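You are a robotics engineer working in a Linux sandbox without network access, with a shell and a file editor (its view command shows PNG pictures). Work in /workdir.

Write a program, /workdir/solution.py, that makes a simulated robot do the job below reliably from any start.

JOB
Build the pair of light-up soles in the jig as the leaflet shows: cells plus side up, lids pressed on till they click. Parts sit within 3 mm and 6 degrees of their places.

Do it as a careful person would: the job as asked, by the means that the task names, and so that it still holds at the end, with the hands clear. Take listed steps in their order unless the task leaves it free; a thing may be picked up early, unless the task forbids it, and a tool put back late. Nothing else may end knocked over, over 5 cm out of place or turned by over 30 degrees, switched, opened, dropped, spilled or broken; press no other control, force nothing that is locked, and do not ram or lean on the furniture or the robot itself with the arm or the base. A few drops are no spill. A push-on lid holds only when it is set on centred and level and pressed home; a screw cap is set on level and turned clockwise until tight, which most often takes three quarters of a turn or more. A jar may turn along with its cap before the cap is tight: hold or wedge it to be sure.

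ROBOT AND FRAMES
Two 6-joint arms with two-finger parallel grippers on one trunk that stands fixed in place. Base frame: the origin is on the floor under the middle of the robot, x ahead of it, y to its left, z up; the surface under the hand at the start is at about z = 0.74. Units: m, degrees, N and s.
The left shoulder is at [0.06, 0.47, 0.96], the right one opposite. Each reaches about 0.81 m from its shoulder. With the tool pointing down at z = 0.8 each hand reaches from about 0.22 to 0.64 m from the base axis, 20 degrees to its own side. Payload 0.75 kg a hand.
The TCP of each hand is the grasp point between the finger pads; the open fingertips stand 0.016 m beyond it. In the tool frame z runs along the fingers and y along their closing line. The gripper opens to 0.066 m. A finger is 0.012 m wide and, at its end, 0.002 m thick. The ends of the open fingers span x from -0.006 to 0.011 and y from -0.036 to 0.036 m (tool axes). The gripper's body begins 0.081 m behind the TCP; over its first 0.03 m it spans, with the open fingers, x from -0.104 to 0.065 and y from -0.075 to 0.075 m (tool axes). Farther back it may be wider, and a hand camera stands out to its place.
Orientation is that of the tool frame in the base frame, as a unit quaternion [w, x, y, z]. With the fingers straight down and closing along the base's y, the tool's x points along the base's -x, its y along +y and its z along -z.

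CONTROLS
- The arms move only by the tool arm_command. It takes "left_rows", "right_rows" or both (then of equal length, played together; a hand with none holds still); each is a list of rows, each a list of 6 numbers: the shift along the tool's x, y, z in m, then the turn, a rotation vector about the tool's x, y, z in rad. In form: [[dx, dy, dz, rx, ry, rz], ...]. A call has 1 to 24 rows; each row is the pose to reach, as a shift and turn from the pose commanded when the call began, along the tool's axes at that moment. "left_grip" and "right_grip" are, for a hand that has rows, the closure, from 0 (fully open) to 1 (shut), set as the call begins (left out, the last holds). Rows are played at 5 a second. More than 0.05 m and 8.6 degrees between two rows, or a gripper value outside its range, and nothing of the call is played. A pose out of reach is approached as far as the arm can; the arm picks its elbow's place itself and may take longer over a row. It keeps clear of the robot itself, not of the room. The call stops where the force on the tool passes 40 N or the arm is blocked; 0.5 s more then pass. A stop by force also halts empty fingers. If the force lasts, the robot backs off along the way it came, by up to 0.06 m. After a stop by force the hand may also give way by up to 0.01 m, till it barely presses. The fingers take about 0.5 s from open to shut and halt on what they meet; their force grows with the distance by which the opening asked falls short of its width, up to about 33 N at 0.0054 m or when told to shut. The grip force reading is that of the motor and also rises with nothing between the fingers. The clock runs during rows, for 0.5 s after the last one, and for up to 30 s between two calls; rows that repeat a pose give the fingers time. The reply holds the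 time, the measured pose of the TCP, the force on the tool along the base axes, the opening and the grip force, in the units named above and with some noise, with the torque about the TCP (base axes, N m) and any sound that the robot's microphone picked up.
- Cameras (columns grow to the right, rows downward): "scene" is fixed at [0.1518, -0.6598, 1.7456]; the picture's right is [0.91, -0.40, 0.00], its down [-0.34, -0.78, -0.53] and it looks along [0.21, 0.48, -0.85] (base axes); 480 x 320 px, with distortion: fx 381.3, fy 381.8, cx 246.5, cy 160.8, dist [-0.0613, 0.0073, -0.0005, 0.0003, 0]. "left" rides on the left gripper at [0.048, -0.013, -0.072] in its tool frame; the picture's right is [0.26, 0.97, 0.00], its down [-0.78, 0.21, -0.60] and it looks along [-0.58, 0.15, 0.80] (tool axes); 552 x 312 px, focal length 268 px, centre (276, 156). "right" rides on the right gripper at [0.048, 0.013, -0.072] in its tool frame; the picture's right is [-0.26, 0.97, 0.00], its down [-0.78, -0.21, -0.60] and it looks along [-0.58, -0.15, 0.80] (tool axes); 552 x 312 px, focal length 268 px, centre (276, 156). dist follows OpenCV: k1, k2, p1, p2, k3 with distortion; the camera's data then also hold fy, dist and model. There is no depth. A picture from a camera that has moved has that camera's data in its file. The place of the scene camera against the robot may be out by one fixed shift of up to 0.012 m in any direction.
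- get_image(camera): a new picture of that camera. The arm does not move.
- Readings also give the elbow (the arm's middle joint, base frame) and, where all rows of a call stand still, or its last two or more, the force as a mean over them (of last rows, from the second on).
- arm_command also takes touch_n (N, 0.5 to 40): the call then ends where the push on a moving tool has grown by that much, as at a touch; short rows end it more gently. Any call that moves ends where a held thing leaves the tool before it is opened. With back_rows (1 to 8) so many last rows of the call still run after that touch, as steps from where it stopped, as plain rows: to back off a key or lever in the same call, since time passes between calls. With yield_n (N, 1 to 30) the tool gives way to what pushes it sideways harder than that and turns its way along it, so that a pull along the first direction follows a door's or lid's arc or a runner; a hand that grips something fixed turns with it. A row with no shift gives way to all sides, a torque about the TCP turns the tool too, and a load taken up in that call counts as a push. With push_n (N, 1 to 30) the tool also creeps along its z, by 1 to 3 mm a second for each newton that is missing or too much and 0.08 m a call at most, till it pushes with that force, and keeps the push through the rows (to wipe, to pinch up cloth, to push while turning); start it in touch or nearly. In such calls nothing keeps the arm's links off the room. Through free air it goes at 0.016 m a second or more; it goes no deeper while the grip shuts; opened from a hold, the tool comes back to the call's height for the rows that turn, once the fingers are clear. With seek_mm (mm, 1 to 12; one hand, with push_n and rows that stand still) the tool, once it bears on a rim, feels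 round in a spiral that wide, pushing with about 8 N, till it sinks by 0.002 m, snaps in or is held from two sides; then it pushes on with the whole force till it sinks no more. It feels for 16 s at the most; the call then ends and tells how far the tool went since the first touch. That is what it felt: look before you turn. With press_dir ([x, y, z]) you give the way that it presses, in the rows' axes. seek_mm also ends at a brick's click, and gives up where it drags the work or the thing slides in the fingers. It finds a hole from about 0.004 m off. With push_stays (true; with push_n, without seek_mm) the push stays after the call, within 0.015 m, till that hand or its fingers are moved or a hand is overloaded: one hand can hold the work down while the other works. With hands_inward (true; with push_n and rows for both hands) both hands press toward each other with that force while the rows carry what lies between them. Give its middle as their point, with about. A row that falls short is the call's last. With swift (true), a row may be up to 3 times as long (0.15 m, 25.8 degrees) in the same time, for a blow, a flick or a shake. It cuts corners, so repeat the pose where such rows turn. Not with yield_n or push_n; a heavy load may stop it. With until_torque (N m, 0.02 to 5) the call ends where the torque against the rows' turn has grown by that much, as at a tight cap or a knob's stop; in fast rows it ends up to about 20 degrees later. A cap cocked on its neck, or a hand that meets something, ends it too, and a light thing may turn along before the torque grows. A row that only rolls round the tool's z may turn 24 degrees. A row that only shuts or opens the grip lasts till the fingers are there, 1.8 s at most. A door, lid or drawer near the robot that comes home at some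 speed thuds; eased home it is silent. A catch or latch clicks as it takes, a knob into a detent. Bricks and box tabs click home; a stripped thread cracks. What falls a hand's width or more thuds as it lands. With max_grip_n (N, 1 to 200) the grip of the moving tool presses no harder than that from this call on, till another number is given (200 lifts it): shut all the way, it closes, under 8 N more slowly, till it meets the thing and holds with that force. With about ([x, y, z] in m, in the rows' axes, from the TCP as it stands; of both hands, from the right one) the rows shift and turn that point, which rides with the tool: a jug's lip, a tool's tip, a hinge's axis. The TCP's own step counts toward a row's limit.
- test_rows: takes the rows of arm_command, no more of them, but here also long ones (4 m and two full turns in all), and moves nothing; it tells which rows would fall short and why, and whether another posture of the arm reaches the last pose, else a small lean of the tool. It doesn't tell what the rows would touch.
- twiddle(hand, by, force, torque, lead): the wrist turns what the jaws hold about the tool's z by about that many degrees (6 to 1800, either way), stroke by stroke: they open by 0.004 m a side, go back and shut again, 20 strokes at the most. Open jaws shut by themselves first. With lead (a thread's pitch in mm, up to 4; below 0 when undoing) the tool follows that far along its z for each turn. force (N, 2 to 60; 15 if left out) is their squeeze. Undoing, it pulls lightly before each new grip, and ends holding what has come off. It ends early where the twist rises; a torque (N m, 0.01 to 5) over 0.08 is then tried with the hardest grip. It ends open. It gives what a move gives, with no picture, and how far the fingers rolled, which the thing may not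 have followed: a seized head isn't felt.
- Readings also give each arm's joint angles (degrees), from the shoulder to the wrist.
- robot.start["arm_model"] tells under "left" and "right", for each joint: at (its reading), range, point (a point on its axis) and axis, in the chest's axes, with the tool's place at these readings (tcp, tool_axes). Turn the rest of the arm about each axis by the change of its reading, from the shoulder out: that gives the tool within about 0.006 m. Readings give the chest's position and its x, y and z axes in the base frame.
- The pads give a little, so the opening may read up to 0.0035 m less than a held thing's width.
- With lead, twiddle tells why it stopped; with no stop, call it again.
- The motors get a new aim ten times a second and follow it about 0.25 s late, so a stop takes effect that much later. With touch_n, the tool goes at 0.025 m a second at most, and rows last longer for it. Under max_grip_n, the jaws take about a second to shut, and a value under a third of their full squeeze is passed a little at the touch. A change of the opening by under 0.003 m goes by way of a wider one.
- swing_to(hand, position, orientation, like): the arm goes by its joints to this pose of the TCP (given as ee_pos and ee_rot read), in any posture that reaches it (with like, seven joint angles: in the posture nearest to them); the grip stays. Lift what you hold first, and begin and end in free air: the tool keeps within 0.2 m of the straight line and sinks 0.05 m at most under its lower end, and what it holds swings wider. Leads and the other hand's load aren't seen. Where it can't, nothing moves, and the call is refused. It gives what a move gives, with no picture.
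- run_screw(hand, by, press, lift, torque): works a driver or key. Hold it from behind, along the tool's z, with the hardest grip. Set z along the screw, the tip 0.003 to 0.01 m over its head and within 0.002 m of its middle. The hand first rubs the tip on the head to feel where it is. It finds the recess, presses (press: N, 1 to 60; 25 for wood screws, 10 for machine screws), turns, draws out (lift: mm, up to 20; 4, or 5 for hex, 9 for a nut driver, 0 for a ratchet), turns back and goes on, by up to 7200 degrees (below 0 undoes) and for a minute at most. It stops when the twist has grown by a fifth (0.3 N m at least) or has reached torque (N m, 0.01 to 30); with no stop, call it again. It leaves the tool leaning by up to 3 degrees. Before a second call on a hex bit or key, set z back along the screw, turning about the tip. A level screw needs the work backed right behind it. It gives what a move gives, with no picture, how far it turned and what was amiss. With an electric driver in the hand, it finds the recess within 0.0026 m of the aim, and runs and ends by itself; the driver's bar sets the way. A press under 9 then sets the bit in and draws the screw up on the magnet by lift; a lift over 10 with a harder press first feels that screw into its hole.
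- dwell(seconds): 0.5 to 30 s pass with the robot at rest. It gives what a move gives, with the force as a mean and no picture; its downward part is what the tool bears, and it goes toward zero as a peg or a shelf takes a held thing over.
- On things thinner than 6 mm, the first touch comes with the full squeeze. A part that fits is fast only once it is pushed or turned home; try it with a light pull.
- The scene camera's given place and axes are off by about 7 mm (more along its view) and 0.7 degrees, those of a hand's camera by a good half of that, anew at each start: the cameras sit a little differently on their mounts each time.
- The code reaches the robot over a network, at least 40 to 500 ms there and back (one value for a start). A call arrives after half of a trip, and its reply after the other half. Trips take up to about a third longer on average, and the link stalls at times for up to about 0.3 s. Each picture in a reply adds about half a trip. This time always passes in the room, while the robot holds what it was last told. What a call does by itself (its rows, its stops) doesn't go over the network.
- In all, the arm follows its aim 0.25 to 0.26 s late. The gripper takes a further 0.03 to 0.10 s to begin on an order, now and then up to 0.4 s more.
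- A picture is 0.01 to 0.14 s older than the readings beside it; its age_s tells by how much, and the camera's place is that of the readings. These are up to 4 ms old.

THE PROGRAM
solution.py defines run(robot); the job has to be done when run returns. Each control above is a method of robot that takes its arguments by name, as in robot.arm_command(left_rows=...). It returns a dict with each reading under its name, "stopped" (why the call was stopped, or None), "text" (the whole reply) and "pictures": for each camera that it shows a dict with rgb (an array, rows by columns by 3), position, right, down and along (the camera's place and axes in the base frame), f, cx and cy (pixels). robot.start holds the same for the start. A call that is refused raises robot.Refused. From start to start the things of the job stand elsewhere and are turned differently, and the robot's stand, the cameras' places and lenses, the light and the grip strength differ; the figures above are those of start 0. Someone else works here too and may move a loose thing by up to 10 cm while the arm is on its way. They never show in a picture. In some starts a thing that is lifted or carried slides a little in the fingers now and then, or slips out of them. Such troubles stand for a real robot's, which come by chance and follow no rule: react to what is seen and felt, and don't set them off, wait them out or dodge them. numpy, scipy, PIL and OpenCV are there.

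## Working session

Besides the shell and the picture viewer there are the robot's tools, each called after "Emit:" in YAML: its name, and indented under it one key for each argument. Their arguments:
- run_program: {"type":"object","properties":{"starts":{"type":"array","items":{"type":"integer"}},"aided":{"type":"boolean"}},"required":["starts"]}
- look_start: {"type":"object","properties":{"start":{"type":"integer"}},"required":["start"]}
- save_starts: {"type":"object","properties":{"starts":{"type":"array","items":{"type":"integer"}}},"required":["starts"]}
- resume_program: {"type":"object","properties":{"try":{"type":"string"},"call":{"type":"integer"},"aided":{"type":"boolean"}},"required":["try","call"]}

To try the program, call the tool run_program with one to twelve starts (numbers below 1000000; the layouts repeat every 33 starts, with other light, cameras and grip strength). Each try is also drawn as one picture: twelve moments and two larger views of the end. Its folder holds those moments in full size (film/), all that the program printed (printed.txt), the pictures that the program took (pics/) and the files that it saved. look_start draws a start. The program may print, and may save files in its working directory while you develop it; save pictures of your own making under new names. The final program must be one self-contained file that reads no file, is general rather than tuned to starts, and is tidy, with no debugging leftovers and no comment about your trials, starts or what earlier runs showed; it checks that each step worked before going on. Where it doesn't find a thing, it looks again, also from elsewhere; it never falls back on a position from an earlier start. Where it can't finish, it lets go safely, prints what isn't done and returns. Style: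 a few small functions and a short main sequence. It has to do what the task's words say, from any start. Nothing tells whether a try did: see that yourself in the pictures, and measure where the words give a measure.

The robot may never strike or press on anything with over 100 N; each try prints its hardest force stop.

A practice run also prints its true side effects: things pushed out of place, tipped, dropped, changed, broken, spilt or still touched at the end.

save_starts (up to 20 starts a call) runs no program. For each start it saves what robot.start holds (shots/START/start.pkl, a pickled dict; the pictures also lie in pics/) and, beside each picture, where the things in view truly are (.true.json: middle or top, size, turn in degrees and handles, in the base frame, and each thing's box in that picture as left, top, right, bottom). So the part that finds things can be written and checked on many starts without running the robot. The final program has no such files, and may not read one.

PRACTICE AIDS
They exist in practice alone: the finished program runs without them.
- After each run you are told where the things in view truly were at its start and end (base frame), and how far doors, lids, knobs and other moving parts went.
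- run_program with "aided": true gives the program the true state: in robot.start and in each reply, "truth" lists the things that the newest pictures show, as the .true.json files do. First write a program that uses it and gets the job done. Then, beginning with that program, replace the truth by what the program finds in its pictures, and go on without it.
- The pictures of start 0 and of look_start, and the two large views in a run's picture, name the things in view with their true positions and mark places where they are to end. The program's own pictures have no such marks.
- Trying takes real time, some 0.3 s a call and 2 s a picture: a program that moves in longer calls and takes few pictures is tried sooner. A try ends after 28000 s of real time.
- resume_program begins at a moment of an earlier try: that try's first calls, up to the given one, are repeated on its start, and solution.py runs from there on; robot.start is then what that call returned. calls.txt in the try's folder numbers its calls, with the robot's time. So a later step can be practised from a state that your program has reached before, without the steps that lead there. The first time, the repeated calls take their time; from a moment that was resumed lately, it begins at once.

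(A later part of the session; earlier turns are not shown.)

```bash
cd /workdir && grep -E "inspect" runs/016_start12/log.txt | cut -c1-170 | awk 'NR<=30'; cat dev/ov.py
```

```text
[70 128] inspect [8.9 8.7 8.7 8.8 8.8 8.9 8.9 8.9 8.9 8.8] [-0.1  0.6 -0.1 -0.2  1.9 -0.3] proud 1.16 <485 127 z8-22 yaw-90 tilt0>
[72 131] inspect [9.9 9.6 9.8 9.8 9.8 9.7 9.7 9.8 9.8 9.8] [ 0.1  0.6 -0.2 -0.   0.  -0.2] proud -0.12 <485 127 z8-22 yaw-90 tilt0>
[99 178] inspect [9.8 9.6 9.7 9.7 9.8 9.8 9.8 9.8 9.8 9.8] [-0.5  0.1 -0.3  0.2  0.   0.1] proud 0.08 <485 23 z8-22 yaw-90 tilt0>
[101 180] inspect [9.8 9.6 9.7 9.7 9.8 9.8 9.8 9.8 9.8 9.7] [-0.6  0.4  0.  -0.1 -0.2  0.1] proud 0.18 <485 23 z8-22 yaw-90 tilt0>
[152 270] inspect [9.7 9.6 9.7 9.7 9.7 9.7 9.7 9.7 9.7 9.7] [0.4 0.4 0.2 0.1 0.3 0.4] proud 0.42 <486 126 z12-30 yaw-90 tilt0>
[154 273] inspect [9.9 5.4 9.8 9.8 9.8 9.8 9.8 9.8 9.8 9.8] [ 0.6  0.2 -0.2 -0.  -0.1  0.4] proud -0.13 <486 126 z12-30 yaw-90 tilt0>
[187 335] inspect [9.8 8.8 9.8 9.8 9.8 9.8 9.7 9.8 9.8 9.8] [ 1.7  0.7  0.4 -0.2  0.1  0.2] proud 0.77 <486 22 z12-30 yaw-90 tilt0>
[189 338] inspect [9.8 7.7 9.8 9.7 9.7 9.7 9.7 9.7 9.7 9.8] [ 1.6  0.9  0.2 -0.2 -0.   0.2] proud 0.41 <486 22 z12-30 yaw-90 tilt0>
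[232 415] inspect [8.5 8.9 8.6 7.9 8.3 9.1 9.4 9.5 9.2 8.5] [-0.9  0.1  3.9 -3.5  2.8 -0.3] proud 6.15 <517 127 z24-33 yaw-90 tilt0>
[234 417] inspect [9.6 9.4 9.1 8.9 9.4 6.7 9.4 9.7 9.6 9.3] [-0.3  0.3 -0.4 -0.1 -0.2 -0.4] proud -0.31 <517 127 z24-33 yaw-90 tilt0>
[267 479] inspect [9.4 8.8 8.8 9.3 9.3 8.  9.2 8.9 9.6 8.9] [-0.6 -0.8  3.  -6.  -1.6 -0.5] proud 5.52 <517 22 z24-33 yaw-90 tilt0>
[269 482] inspect [9.5 9.4 7.3 9.  8.8 9.4 9.4 8.8 8.7 8.2] [-0.5 -0.5  1.1 -5.6  0.6  0. ] proud 2.67 <517 22 z24-33 yaw-90 tilt0>
[324 582] inspect [9.4 9.2 9.  9.4 8.9 8.6 8.9 9.2 9.1 9.6] [ 0.  -0.3  1.  -1.3 -0.8  0.5] proud 1.54 <555 127 z24-33 yaw-90 tilt0>
[326 585] inspect [9.4 8.8 8.7 7.9 6.4 8.8 8.9 9.2 8.5 8.7] [ 0.1 -0.1  1.2 -0.7 -0.9  0.5] proud 1.72 <555 127 z24-33 yaw-90 tilt0>
[360 645] inspect [9.5 8.8 9.7 9.7 9.2 9.3 9.3 9.  8.7 9.4] [ 1.2  0.4  3.   1.2 -1.9 -0.9] proud 3.61 <555 21 z23-41 yaw-91 tilt9>
[362 647] inspect [8.6 8.2 9.5 9.5 8.9 7.8 7.  5.7 5.8 8.7] [ 1.7  0.9  3.   4.4 -6.5 -0.9] proud 5.21 <555 21 z23-41 yaw-91 tilt9>
[376 676] inspect [9.2 8.8 9.2 8.1 7.7 7.9 8.8 8.8 9.1 9.5] [ 0.8 -0.5  1.5 -2.  -0.3 -0.8] proud 2.19 <554 22 z24-33 yaw-91 tilt0>
[378 679] inspect [9.7 9.  9.2 9.2 9.  8.7 8.1 6.1 8.1 9.1] [ 0.7 -0.   0.3 -0.7 -0.5 -0.5] proud 0.73 <554 22 z24-33 yaw-91 tilt0>
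[412 740] inspect [9.1 9.2 8.5 8.4 8.3 7.5 8.5 9.2 8.8 9.2] [ 0.5 -0.6  4.6  0.3 -7.8  0.3] proud 5.71 <473 126 z24-33 yaw91 tilt0>
[414 742] inspect [8.5 9.4 8.3 9.  9.  9.  9.  9.3 8.8 8.2] [ 0.7 -0.2  2.7  3.2 -4.8  1. ] proud 4.32 <473 126 z24-33 yaw91 tilt0>
[426 768] inspect [9.  8.9 8.6 8.6 8.5 8.9 8.2 9.3 9.2 7.5] [ 0.7 -0.5  4.7 -0.5 -3.8  0.5] proud 5.39 <473 126 z24-33 yaw91 tilt0>
[428 771] inspect [8.5 9.4 8.4 9.  9.2 8.6 8.6 9.1 6.9 6.9] [ 0.7 -0.1  2.7  3.9 -1.   0.8] proud 4.13 <473 126 z24-33 yaw91 tilt0>
[438 790] inspect [8.9 9.  8.1 8.5 9.  9.1 8.  9.2 6.4 6.9] [ 0.7 -0.4  4.7  0.2 -3.4  0.2] proud 5.26 <473 126 z24-33 yaw91 tilt0>
[440 793] inspect [8.2 9.3 8.4 8.9 9.  8.5 8.6 9.3 6.8 6.9] [ 0.6 -0.1  2.9  4.5 -0.1  0.6] proud 4.45 <473 126 z24-33 yaw91 tilt0>
[450 812] inspect [9.  8.9 8.7 8.7 8.5 9.  8.4 9.3 9.2 7.7] [ 0.7 -0.4  4.5 -0.6 -3.9  0.2] proud 5.27 <473 126 z24-33 yaw91 tilt0>
[452 815] inspect [8.1 9.3 8.3 8.7 9.  8.6 8.6 9.1 6.6 6.8] [ 0.7 -0.1  2.7  3.5 -1.1  0.6] proud 3.99 <473 126 z24-33 yaw91 tilt0>
[462 834] inspect [8.8 9.  8.1 8.4 8.7 9.  8.  9.2 8.2 6.9] [ 0.7 -0.5  4.9 -0.6 -2.9  0.2] proud 5.49 <473 126 z24-33 yaw91 tilt0>
[464 837] inspect [8.3 9.3 8.3 8.7 9.  8.6 8.5 9.1 7.  7.3] [ 0.5 -0.1  2.9  3.9  0.6  0.6] proud 4.26 <473 126 z24-33 yaw91 tilt0>
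[584 1054] inspect [9.2 9.1 8.5 9.1 9.1 9.2 8.7 8.2 8.4 7.7] [ 0.7  0.6  4.4 -0.  -7.4 -0.1] proud 5.45 <473 126 z24-33 yaw89 tilt0>
[586 1056] inspect [8.7 9.5 8.8 9.5 9.  8.5 8.4 9.1 8.6 8.8] [ 0.7  0.6  4.4  0.  -7.3 -0.1] proud 5.48 <473 126 z24-33 yaw89 tilt0>
import sys,cv2,numpy as np,glob,os
# ov.py RUN cols scale n1 n2 ... (or a-b)
d=glob.glob(f'/workdir/runs/{sys.argv[1]}')[0];cols=int(sys.argv[2]);sc=float(sys.argv[3]);have=sorted(int(os.path.basename(f)[:-4]) for f in glob.glob(d+'/ov/*.jpg'));N=[]
for a in sys.argv[4:]:
    lo,hi=(a.split('-')*2)[:2];N+=[n for n in have if int(lo)<=n<=int(hi)]
L=[cv2.resize(cv2.imread(f'{d}/ov/{n}.jpg'),None,fx=sc,fy=sc,interpolation=cv2.INTER_AREA) for n in N];print(N)
while len(L)%cols:L.append(L[0]*0)
cv2.imwrite('/workdir/v/a.png',np.vstack([np.hstack(L[i:i+cols]) for i in range(0,len(L),cols)]))
```

```bash
cd /workdir && python3 dev/ov.py 016_start12 3 0.55 380-414; grep -E "^\[(38[0-9]|39[0-9]|40[0-9]|41[0-4]) " runs/016_start12/log.txt | cut -c1-150
```

```text
[382, 384, 387, 389, 392, 393, 395, 399, 402, 404, 408, 412, 414]
[380 685] travel right [ 320. -470.  930.] err [-4.5  0.8  2.4  0.5 -0.6  0.5]
[381 688] travel left [295.5 177.2 819.2] err [ 1.2 -2.   0.5 -0.4 -0.3 -0.1]
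[382 688] pic 382  jig:0.92/88/1 midsole:0.98/247/0 shank:0.96/47/2
[383 692] glide [295.6 177.7 787.2] err [-0.1 -1.2  0.5 -0.3  0.1 -0.2]
[384 692] pic 384  jig:0.91/68/0 midsole:0.98/161/1 shank:0.95/69/0
[385 695] glide [295.7 177.6 759.2] err [ 0.4 -0.   0.  -0.  -0.3  0.2]
[385 695] miss [-0.5  0.   0. ] -0.01
[387 696] width 38.60 39.80 <289 178 z0-9 yaw-10 tilt0>
[387 696] pic 387  jig:0.88/45/0 shank:0.89/51/0
[389 699] follow 1 [95.2 91.4 84.9] [-0.  -0.   0.   0.   0.1  0. ]
[391 704] travel left [474.9 134.1 838.6] err [-1.7  0.7 -1.2  0.3  0.4 -0.3]
[392 704] follow 1 [95.6 91.9 85. ] [-0.1 -0.   0.  -0.   0.1 -0. ]
[392 704] pic 392  jig:0.98/52/0 midsole:0.98/183/1
[393 704] follow 1 [95.6 91.9 85.1] [-0.1 -0.   0.  -0.   0.1  0. ]
[393 704] pic 393  jig:0.98/52/0 midsole:0.98/183/0
[394 707] glide [474.8 134.1 804.6] err [-1.3 -1.  -2.3 -0.1  0.5 -0. ]
[395 707] follow 1 [95.1 91.6 84.9] [-0.1  0.  -0.  -0.   0.1  0. ]
[395 707] pic 395  jig:0.97/38/0 midsole:0.93/145/1
[396 710] glide [474.9 134.1 794.6] err [ 0.1 -1.2  1.6 -0.3 -0.2 -0.3]
[397 712] glide [474.9 134.1 785.1] err [ 0.4 -0.4  1.7  0.  -0.2  0.2]
[399 718] follow 1 [91.5 91.1 83.3] [-0.2 -0.  -0.1  0.3 -0.1 -0.2]
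[399 718] TRIAL shank shake_in OK proud 3.4 depth 5.9 lift 3.2 [ 0.1 -0.3  3.2 -0.5  0.  -0.1] <474 126 z27-37 yaw90 tilt2>
[399 718] pic 399  jig:0.99/32/0 midsole:0.93/106/2
[402 721] follow 1 [96.1 91.3 83.8] [-0.2  0.  -0.1  0.3 -0.  -0.2]
[402 721] pic 402  jig:0.97/47/1 midsole:0.97/217/18
[403 724] glide [474.3 132.7 806.5] err [-0.1  0.8 -1.2  0.1  0.1  0.1]
[404 724] follow 1 [96.7 91.6 84.7] [-0.2  0.  -0.1  0.3 -0.  -0.2]
[404 724] pic 404  jig:0.95/43/1 midsole:0.95/170/2
[405 727] glide [474.3 132.8 798.5] err [ 0.7 -0.7  3.  -0.1 -0.2  0.1]
[406 729] glide [474.2 132.8 788. ] err [-0.7 -0.3 -0.4 -0.1 -0.1 -0. ]
[406 729] hook [-0.9  0.5  0. ] [  2.   -0.7   4.2  -6.1 -10.2   0. ] [-0.7 -0.3 -0.4 -0.1 -0.1 -0. ]
[408 734] follow 6 [88.6 91.8 84.4] [-0.9 -0.2  0.8  0.4  4.4 -0.4]
[408 734] TRIAL shank hook_in OK proud 4.3 depth 5.9 lift 3.0 [-0.3 -0.9  3.5 -0.4  4.5 -0.2] <473 125 z28-38 yaw89 tilt2>
[408 734] pic 408  jig:0.99/33/0 midsole:0.93/108/3
[411 740] travel left [479.5 133.9 838.3] err [-1.3 -0.2 -0.1 -0.3  0.3  0.2]
[412 740] inspect [9.1 9.2 8.5 8.4 8.3 7.5 8.5 9.2 8.8 9.2] [ 0.5 -0.6  4.6  0.3 -7.8  0.3] proud 5.71 <473 126 z24-33 yaw91 tilt0>
[412 740] pic 412  jig:0.98/84/1 midsole:0.98/86/0 midsole:0.98/146/1 shank:0.97/73/3
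[413 742] travel left [456.7 120.1 840.4] err [-0.9  1.8 -0.1  0.2 -0.4 -0.5]
[414 742] inspect [8.5 9.4 8.3 9.  9.  9.  9.  9.3 8.8 8.2] [ 0.7 -0.2  2.7  3.2 -4.8  1. ] proud 4.32 <473 126 z24-33 yaw91 tilt0>
[414 742] pic 414  jig:0.97/73/0 midsole:0.98/176/1 shank:0.58/61/2
```

View /workdir/v/a.png

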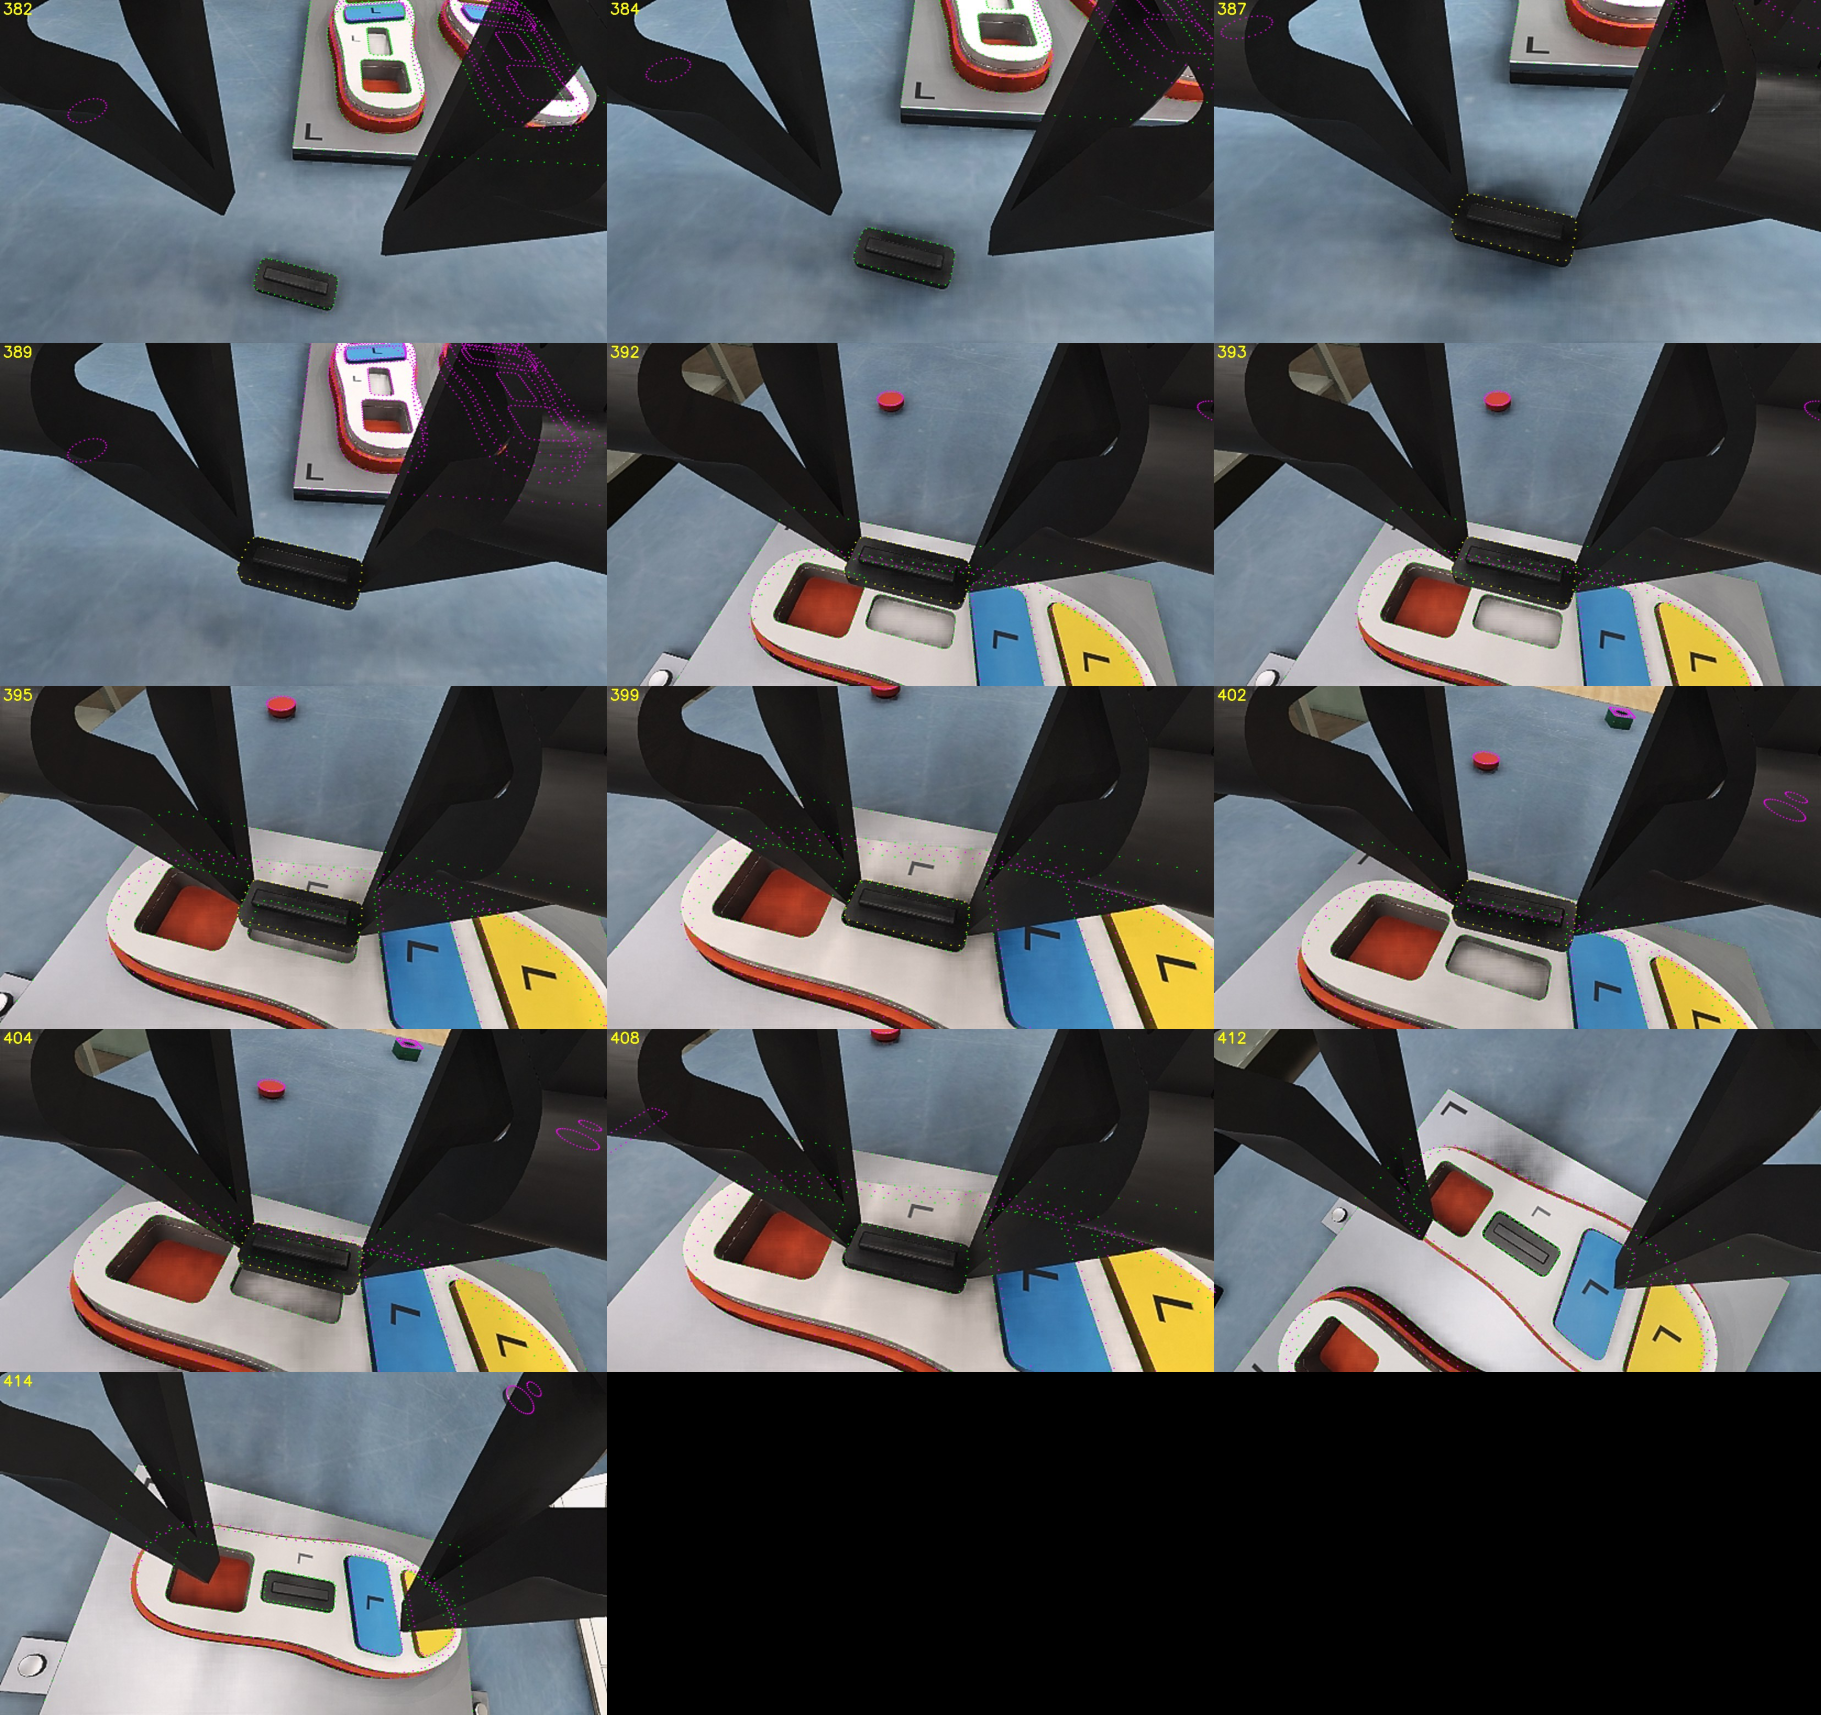

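```bash
cd /workdir && python3 dev/ov.py 016_start1 3 0.55 238-265; grep -E "^\[(23[8-9]|24[0-9]|25[0-9]|26[0-5]) " runs/016_start1/log.txt | cut -c1-150
```

```text
[240, 242, 245, 247, 249, 250, 252, 256, 259, 261, 265]
[239 421] travel left [520.2 457.9 820.7] err [-0.5 -2.1 -1.3 -0.4  0.5 -0.4]
[240 421] pic 240  ball cushion:0.94/133/2
[241 425] glide [520.  458.  788.7] err [-2.4 -2.9 -3.5 -0.4  0.7 -0.3]
[242 425] pic 242  ball cushion:0.95/136/0
[243 428] glide [519.9 458.1 760.7] err [ 0.8 -1.6  0.5 -0.  -0.2 -0.2]
[243 428] miss [-1.1 -1.4 -0.5] 0.51
[245 429] width 51.30 52.01 <511 459 z0-9 yaw-90 tilt1>
[245 429] pic 245  ball cushion:0.92/114/1
[247 431] follow 1 [86.  82.1 74.4] [-0.1 -0.1  0.   0.6  1.5  0.1]
[248 435] travel left [473.5 174.3 840. ] err [ 1.4  0.4  5.8  0.1 -0.4  0.2]
[249 435] follow 6 [62.8 79.1 71.5] [  0.2   0.4  -0.8  -6.4 -14.1  -1.3]
[249 435] pic 249  jig:0.98/30/0 midsole:0.97/78/1 midsole:0.97/116/0
[250 435] follow 1 [85.2 79.2 72.4] [ 0.   0.  -0.  -0.1 -0.3 -0. ]
[250 435] pic 250  jig:0.95/30/0 midsole:0.97/78/0 midsole:0.97/116/0
[251 439] glide [477.5 174.9 804.9] err [ 0.5 -1.3  3.8 -0.  -0.1  0.2]
[252 439] follow 1 [81.9 79.5 53.8] [ 0.   0.  -0.  -0.2 -0.6 -0.1]
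[252 439] pic 252  jig:0.99/45/0 midsole:0.98/150/1 midsole:0.99/46/0
[253 442] glide [477.6 174.9 794.9] err [ 1.   0.4 -1.9 -0.1 -0.6  0.1]
[254 444] glide [477.6 174.9 785.4] err [ 1.5 -0.2  6.  -0.2 -0.2  0.1]
[256 449] follow 1 [84.1 80.1 55.5] [-0.1  0.  -0.4  1.  -1.8 -0.4]
[256 449] TRIAL ball cushion shake_in no proud 7.5 depth 5.9 lift 5.7 [ 1.4  1.4  6.5  1.2 -1.6  1. ] <469 175 z24-45 yaw-89 tilt12>
[256 449] pic 256  jig:0.98/42/0 midsole:0.93/192/6 midsole:0.98/28/0
[259 453] follow 1 [86.3 82.7 75.6] [-0.3 -0.1 -0.3  0.8 -2.4 -0.4]
[259 453] pic 259  jig:0.99/45/1 midsole:0.97/140/2 midsole:0.98/102/0
[260 456] glide [478.  174.6 808.6] err [ 0.4  0.6 -0.1 -0.1 -0.1  0.2]
[261 456] follow 1 [83.1 79.7 71.9] [-0.3 -0.1 -0.3  0.8 -2.6 -0.4]
[261 456] pic 261  jig:0.97/43/1 midsole:0.97/155/1 midsole:0.99/63/0
[262 458] glide [478.  174.6 800.6] err [ 1.   0.5  1.1 -0.2 -0.2 -0. ]
[263 461] glide [478.  174.6 790.1] err [ 2.1  0.3  4.5 -0.  -0.2  0.2]
[263 461] hook [-0.5 -0.9  0. ] [ 1.   4.4 10.5  8.9 -5.   0.2] [ 2.1  0.3  4.5 -0.  -0.2  0.2]
[265 465] follow 1 [83.6 77.5 52.6] [-0.2 -0.1 -0.3  0.8 -2.6 -0.5]
[265 465] TRIAL ball cushion hook_in no proud 5.9 depth 5.9 lift 5.7 [-0.6  0.8  5.6 -0.   0.5  0.2] <468 177 z24-44 yaw-89 tilt13>
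[265 465] pic 265  jig:0.97/42/0 midsole:0.94/195/2 midsole:0.98/23/0
```

View /workdir/v/a.png

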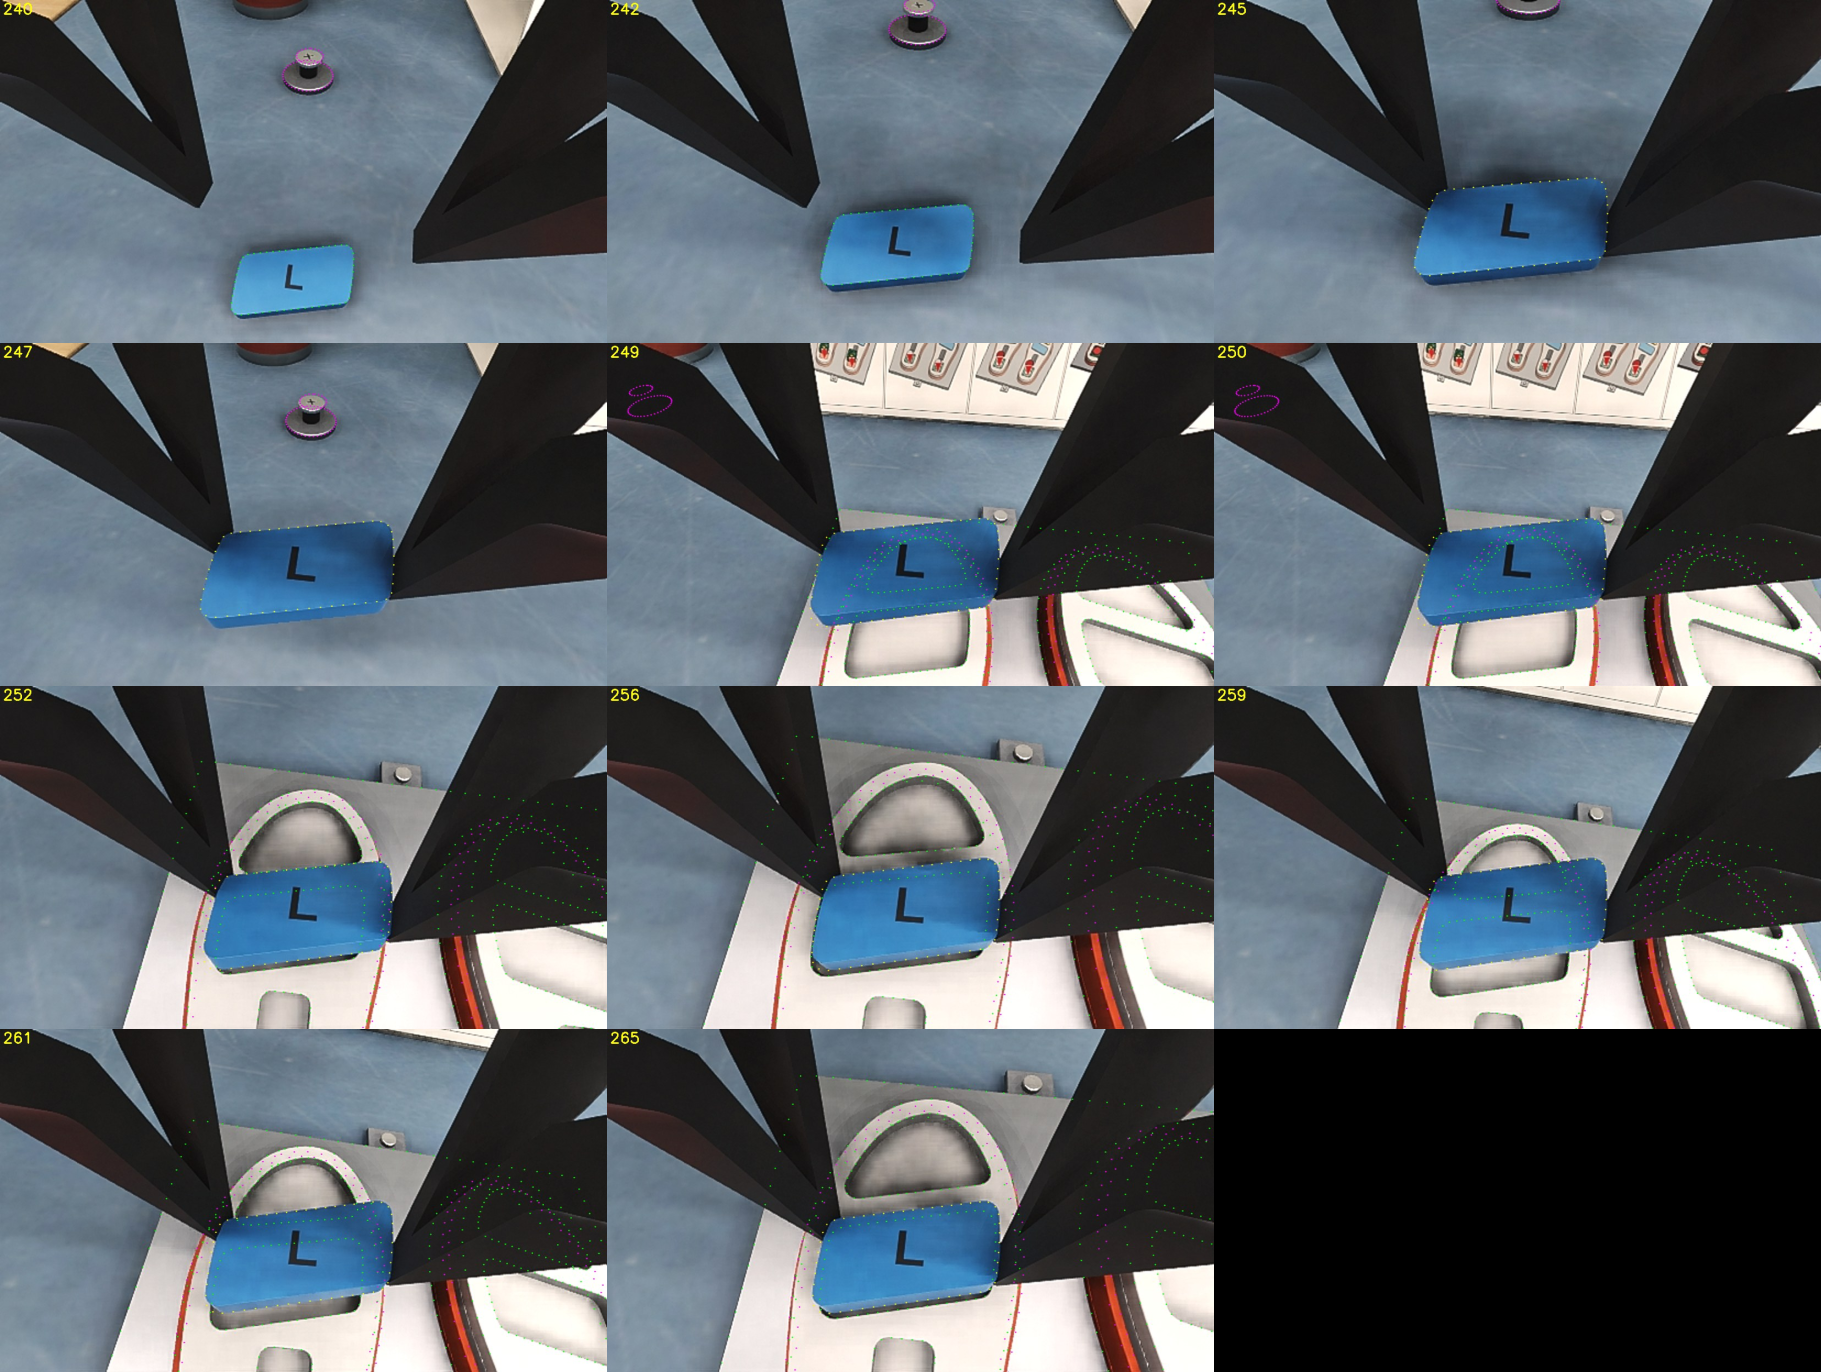

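```bash
cd /workdir && python3 dev/ov.py 016_start12 4 0.42 863-875 912-948; grep -E "^\[(86[3-9]|87[0-5]|91[2-9]|92[0-9]|93[0-9]|94[0-9]) " runs/016_start12/log.txt | grep -v -E "travel|pic " | cut -c1-170;  grep -E "LEG|TRIAL|SLIPPED|TROUBLE|NUDGE|press|REPLY" runs/016_start1/log.txt | cut -c1-170 | sed 's/(the readings.*//; s/the force on the tool passed its limit//' | awk 'NR>75 && NR<100'
```

```text
[863, 865, 869, 873, 875, 913, 916, 918, 921, 922, 924, 928, 931, 933, 937, 941, 943, 945, 947]
[863 1567] follow 6 [74.3 79.5 74.9] [-0.7  0.4  1.   0.6  1.2  0.1]
[864 1570] glide [430.3 133.5 799.8] err [ 3.2  0.6  4.7 -0.  -0.9 -0.3]
[865 1570] follow 1 [86.1 81.6 77.3] [ 0.   0.   0.  -0.   0.1 -0. ]
[866 1573] glide [430.3 133.5 791.9] err [-0.  -0.2 -0.  -0.1 -0.3 -0. ]
[867 1575] glide [430.3 133.5 781.4] err [ 1.5 -2.1  2.5 -0.3 -0.2 -0.1]
[867 1575] hook [1. 0. 0.] [-4.7 -1.5  8.8 -0.2 18.3 -0.1] [ 1.5 -2.1  2.5 -0.3 -0.2 -0.1]
[869 1579] follow 1 [91.5 83.3 78. ] [ 0.1  0.   0.1 -0.   0.1 -0. ]
[869 1579] TRIAL cell hook_in OK proud 10.7 depth 7.7 lift 7.2 [-1.4  0.7  7.6  0.2 18.3 -0.4] <427 126 z25-36 yaw-179 tilt17>
[873 1585] inspect [9.8 6.9 5.5 5.2 5.8 6.2 4.5 5.6 6.5 5.2] [-0.3  0.  -1.1 -0.5  1.5  0. ] proud -0.81 <428 126 z21-24 yaw-178 tilt0>
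[875 1588] inspect [9.8 7.3 5.5 4.8 5.8 4.5 5.3 4.2 5.1 5.4] [-0.2  0.  -0.6  1.3 -0.6  0.1] proud -0.30 <428 126 z21-24 yaw-178 tilt0>
[875 1588] SAVED cell1
[875 1588] LEG cell -1 -1 True 19.78 12.00 [427.5  23.1 760.9]
[912 1654] glide [404.2 337.  789.1] err [ 0.7 -0.8 -0.1  0.   0.1  0.1]
[914 1657] glide [404.2 337.  761.1] err [-0.3 -1.1  0.1 -0.1 -0.1 -0.2]
[914 1657] miss [-0.2 -1.1 -0.1] 0.07
[916 1659] width 23.90 25.30 <398 337 z0-10 yaw153 tilt1>
[918 1661] follow 6 [86.9 89.1 82.7] [ 0.6 -0.2 -0.3 -1.3 -9.3 -0.1]
[921 1666] follow 1 [86.  83.3 76.1] [-0.  -0.  -0.  -0.  -0.2 -0. ]
[922 1666] follow 1 [85.7 83.2 76. ] [-0.  -0.  -0.  -0.  -0.2 -0. ]
[923 1670] glide [426.8 135.7 804.9] err [ 0.8  0.7  0.3  0.1 -0.2  0.4]
[924 1670] follow 1 [95.2 90.2 83.4] [-0.  -0.1 -0.  -0.1 -0.1 -0. ]
[925 1673] glide [426.7 135.7 794.9] err [-0.8  1.2 -1.   0.2  0.4 -0.2]
[926 1675] glide [426.7 135.7 785.4] err [ 2.1 -0.3  2.7 -0.2 -0.5 -0.2]
[928 1680] follow 6 [87.5 88.4 82.9] [-0.3  0.2  0.5 -2.4 -3.6 -0.1]
[928 1680] TRIAL lid shake_in OK proud 1.6 depth 4.5 lift 0.6 [ 0.6 -0.5  0.7  3.4  2.2 -0.8] <429 125 z24-38 yaw-80 tilt9>
[931 1684] follow 1 [90.5 86.2 78.8] [-0.1 -0.1 -0.1  0.1 -0.1 -0. ]
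[932 1687] glide [427.3 136.7 803.7] err [ 0.2 -0.1  1.4  0.2 -0.  -0.2]
[933 1687] follow 1 [89.9 85.6 79.2] [-0.1 -0.1 -0.1  0.1 -0.1 -0. ]
[934 1690] glide [427.4 136.7 795.7] err [ 0.2 -0.6  0.5  0.  -0.1 -0.1]
[935 1692] glide [427.4 136.7 785.2] err [ 0.4 -1.4  0.6 -0.5 -0.4  0.1]
[935 1692] hook [0.7 0.7 0. ] [-1.7 -3.6  2.8 -9.   8.2  0. ] [ 0.4 -1.4  0.6 -0.5 -0.4  0.1]
[937 1697] follow 1 [93.1 87.2 80.1] [-0.  -0.1 -0.   0.  -0.1 -0. ]
[937 1697] TRIAL lid hook_in OK proud 1.4 depth 4.5 lift 0.6 [ 1.1 -1.8  1.3 -0.1 -0.2 -0.4] <430 124 z23-40 yaw-80 tilt13>
[941 1702] inspect [8.9 8.2 8.8 9.1 9.2 8.8 8.8 9.  9.  8.7] [-0.2  0.4  0.2  4.4 -1.1  0.1] proud 1.22 <428 126 z26-36 yaw-82 tilt0>
[943 1706] inspect [9.2 9.1 6.6 6.5 6.9 7.7 8.2 8.1 7.4 7.1] [-0.2  0.1  2.3  1.9  0.8  0.1] proud 2.75 <428 126 z26-36 yaw-82 tilt0>
[946 1712] glide [429.7 132.2 817.3] err [ 0.5  1.8 -1.   0.2  0.2  0.4]
[948 1715] glide [429.6 132.2 802.3] err [ 1.4  0.2 -0.8 -0.  -0.3 -0.2]
[949 1717] glide [429.6 132.2 789.3] err [ 1.3 -0.5  2.  -0.1 -0.2  0. ]
[968 1759] TRIAL cell hook_in OK proud 11.9 depth 7.7 lift 7.8 [ 5.5  1.4  8.9  5.  17.2 -0.2] <380 168 z28-38 yaw-157 tilt16>
[974 1769] LEG cell -1 -1 True 19.78 12.00 [378.5  70.9 760.8]
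[1002 1822] TRIAL cell hook_in OK proud 13.2 depth 7.7 lift 7.3 [-0.4  0.2 10.  18.  -4.9 -0.4] <376 71 z27-39 yaw-78 tilt18>
[1008 1830] LEG lid 1 1 True 25.30 6.00 [379.1 173.7 764.2]
[1028 1871] REPLY None ['heard: snap']
[1029 1871] TRIAL lid shake_in OK proud 1.4 depth 4.5 lift 1.4 [0.1 0.3 0.4 4.3 1.1 0.2] <378 175 z25-36 yaw1 tilt3>
[1037 1887] REPLY None ['heard: pop']
[1038 1887] SLIPPED
[1055 1912] LEG lid 1 -1 False 25.30 12.00 [320. -15. 740.]
[1074 1950] REPLY None ["right hand out of reach, approached as far as the arm can: row 5 (row 5: the arm would meet the robot's body; short by 0.004 m and 0.0 degrees)"]
[1076 1954] LEG lid 1 1 True 25.30 6.00 [379.6 173.3 764.3]
[1097 1994] SLIPPED
[1100 1998] LEG lid 1 1 True 25.30 6.00 [379.6 173.3 764.3]
[1121 2035] TRIAL lid shake_in no proud 16.8 depth 4.5 lift 0.8 [-1.4 -6.1 13.8 -3.2 13.1 -0.4] <379 193 z22-48 yaw106 tilt37>
[1129 2051] REPLY stopped in row 15 (left hand):  at 40 N 
[1130 2051] TRIAL lid hook_in no proud 16.7 depth 4.5 lift 1.4 [-4.  -3.  16.4 -0.6  0.8 -0.6] <379 196 z30-40 yaw105 tilt0>
[1137 2063] REPLY stopped in row 9 (left hand):  at 41 N 
[1138 2065] REPLY stopped in row 7 (left hand):  at 46 N 
[1139 2065] TRIAL lid hook_in no proud 19.4 depth 4.5 lift 1.8 [-5.2  0.3 16.7 -0.3 12.1 -0.3] <379 196 z30-40 yaw105 tilt0>
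[1145 2076] REPLY stopped in row 9 (left hand):  at 40 N 
[1147 2081] TRIAL lid shake_in no proud 17.8 depth 4.5 lift 2.2 [-2.9 -6.1 17.7  0.5  0.3 -0.9] <378 197 z30-40 yaw105 tilt0>
[1154 2092] REPLY stopped in row 7 (left hand):  at 45 N 
[1155 2094] REPLY stopped in row 6 (left hand):  at 46 N 
[1156 2094] TRIAL lid hook_in no proud 20.0 depth 4.5 lift 2.2 [-5.6 -0.1 17.2 -0.7 12.7  0. ] <379 196 z30-40 yaw105 tilt0>
```

View /workdir/v/a.png

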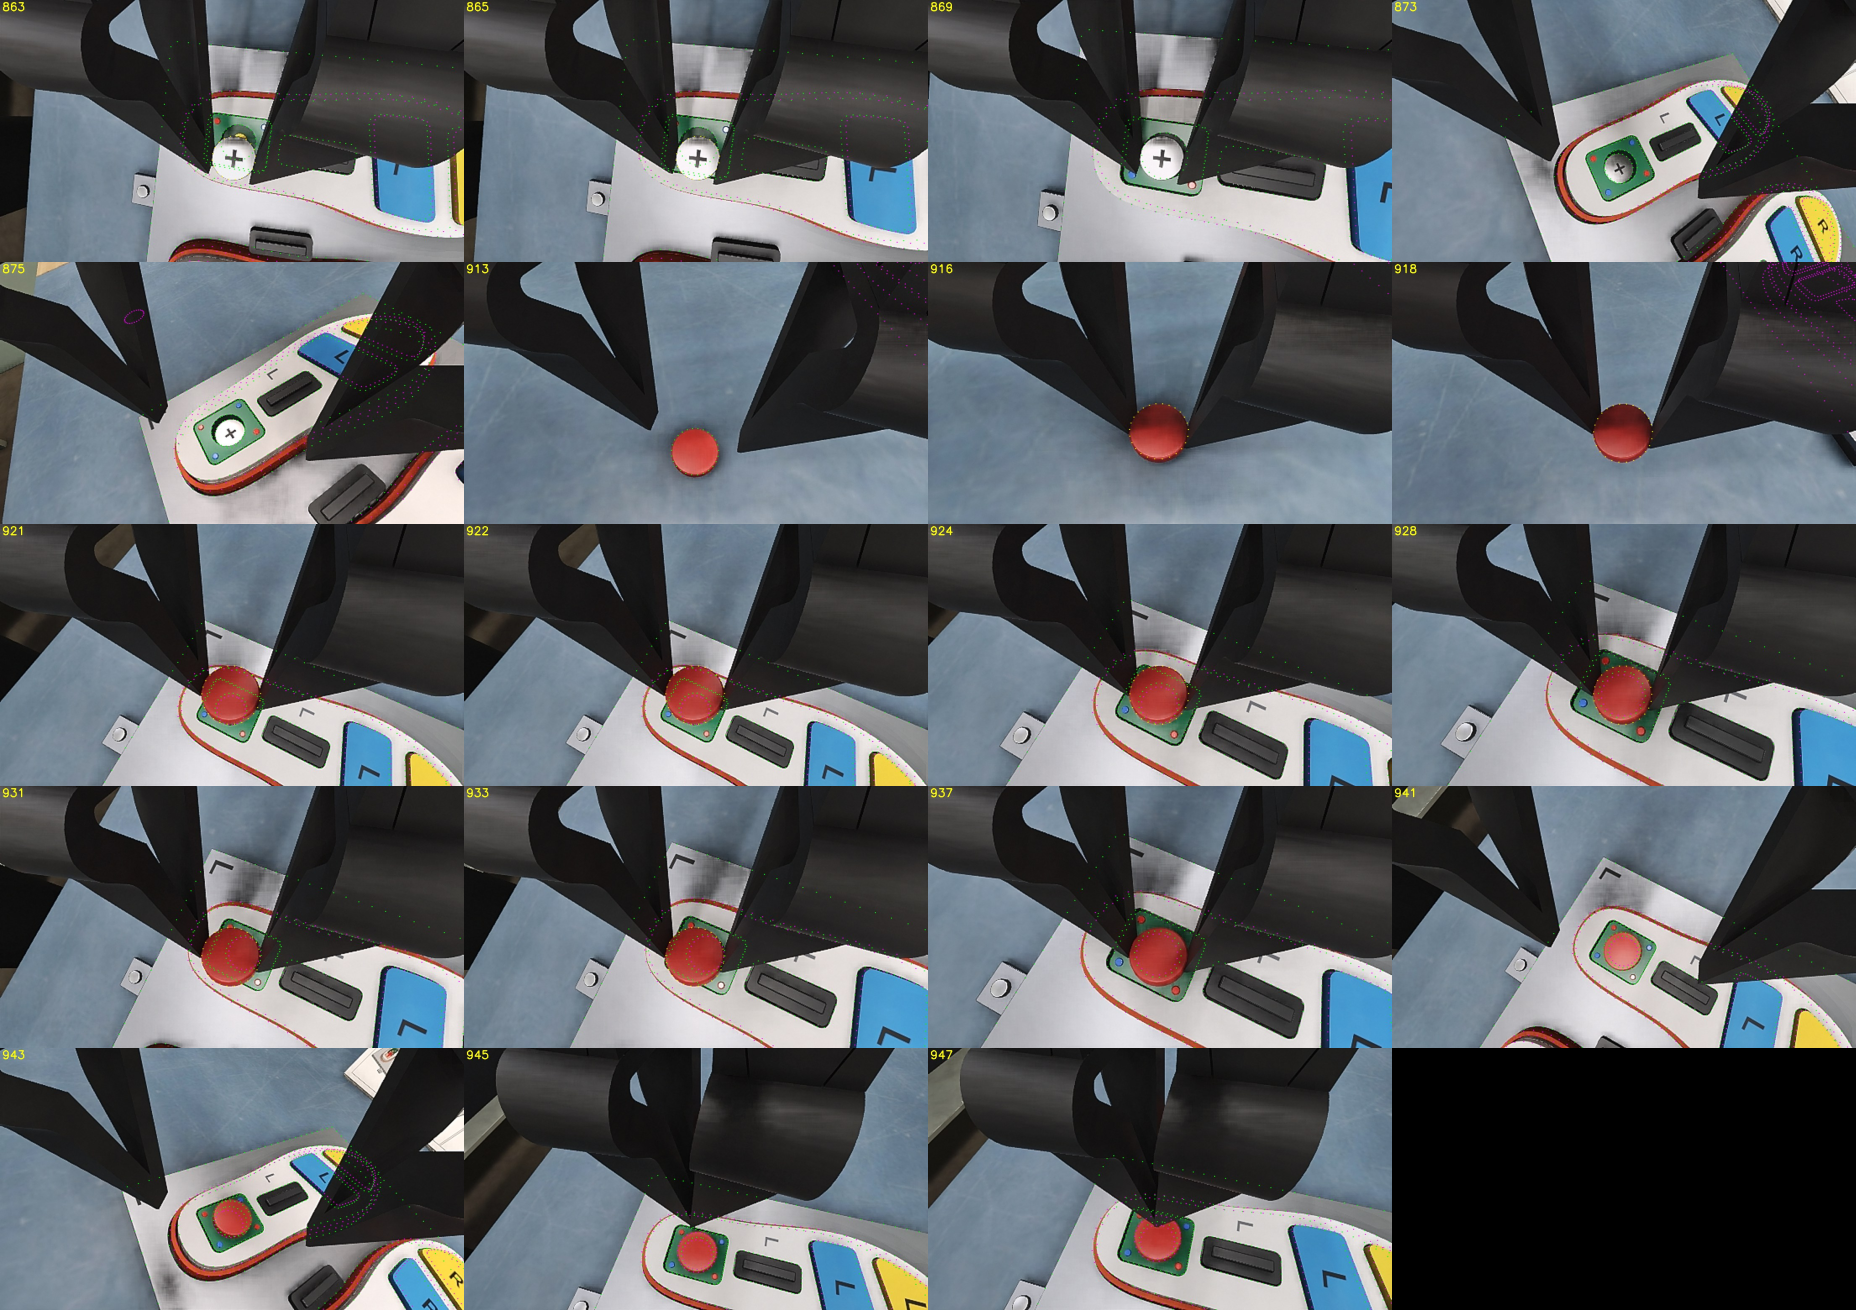

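```bash
cd /workdir && python3 dev/ov.py 016_start1 4 0.42 55-67 194-201 334-339 803-808 1092-1099; grep -E "^\[(5[5-9]|6[0-5]|19[4-9]|33[4-7]|80[3-6]|109[2-7]) " runs/016_start1/log.txt | grep -v -E "travel|glide" | cut -c1-140; ls runs/016_start1/pics | sed -n 20,26p
```

```text
[57, 60, 64, 196, 199, 335, 337, 806, 1093, 1097]
[55 101] miss [-0.3 -2.5 -8.6] 8.50
[57 103] pic 57  jig:0.64/18/0 outsole:0.98/234/1
[58 106] miss [-0.3 -3.  -8.7] 8.61
[60 108] pic 60  jig:0.69/22/0 outsole:0.98/234/4
[61 112] miss [-0.9 -2.4 -8.7] 8.63
[64 115] width 0.00 62.26 <411 323 z0-14 yaw-90 tilt0>
[64 115] pic 64  jig:0.85/43/0
[65 117] SLIPPED
[194 341] miss [ 2.2 -4.  -5.7] 5.95
[196 343] pic 196  midsole:0.60/426/13
[197 346] miss [-1.8 -0.1  4.1] -4.22
[199 348] SLIPPED
[199 348] pic 199  midsole:0.85/420/63
[335 595] pic 335  jig:0.82/80/0 midsole:0.98/44/0 midsole:0.96/28/1 ball cushion:0.97/104/0
[337 598] SLIPPED
[337 598] pic 337  jig:0.77/61/0 midsole:0.99/17/0 ball cushion:0.05/104/0
[806 1466] SLIPPED
[1093 1983] follow 1 [89.8 85.8 79.1] [ 0.1 -0.1  0.2  0.   0.2 -0. ]
[1093 1983] pic 1093  jig:0.96/30/0 heel light:0.15/37/2 midsole:0.87/55/0
[1097 1994] follow 6 [20.5 43.8 29. ] [ 0.8 -0.9  1.6  0.2  7.5 -0.4]
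[1097 1994] SLIPPED
021_left.png
023_left.json
023_left.png
026_left.json
026_left.png
031_right.json
031_right.png
```

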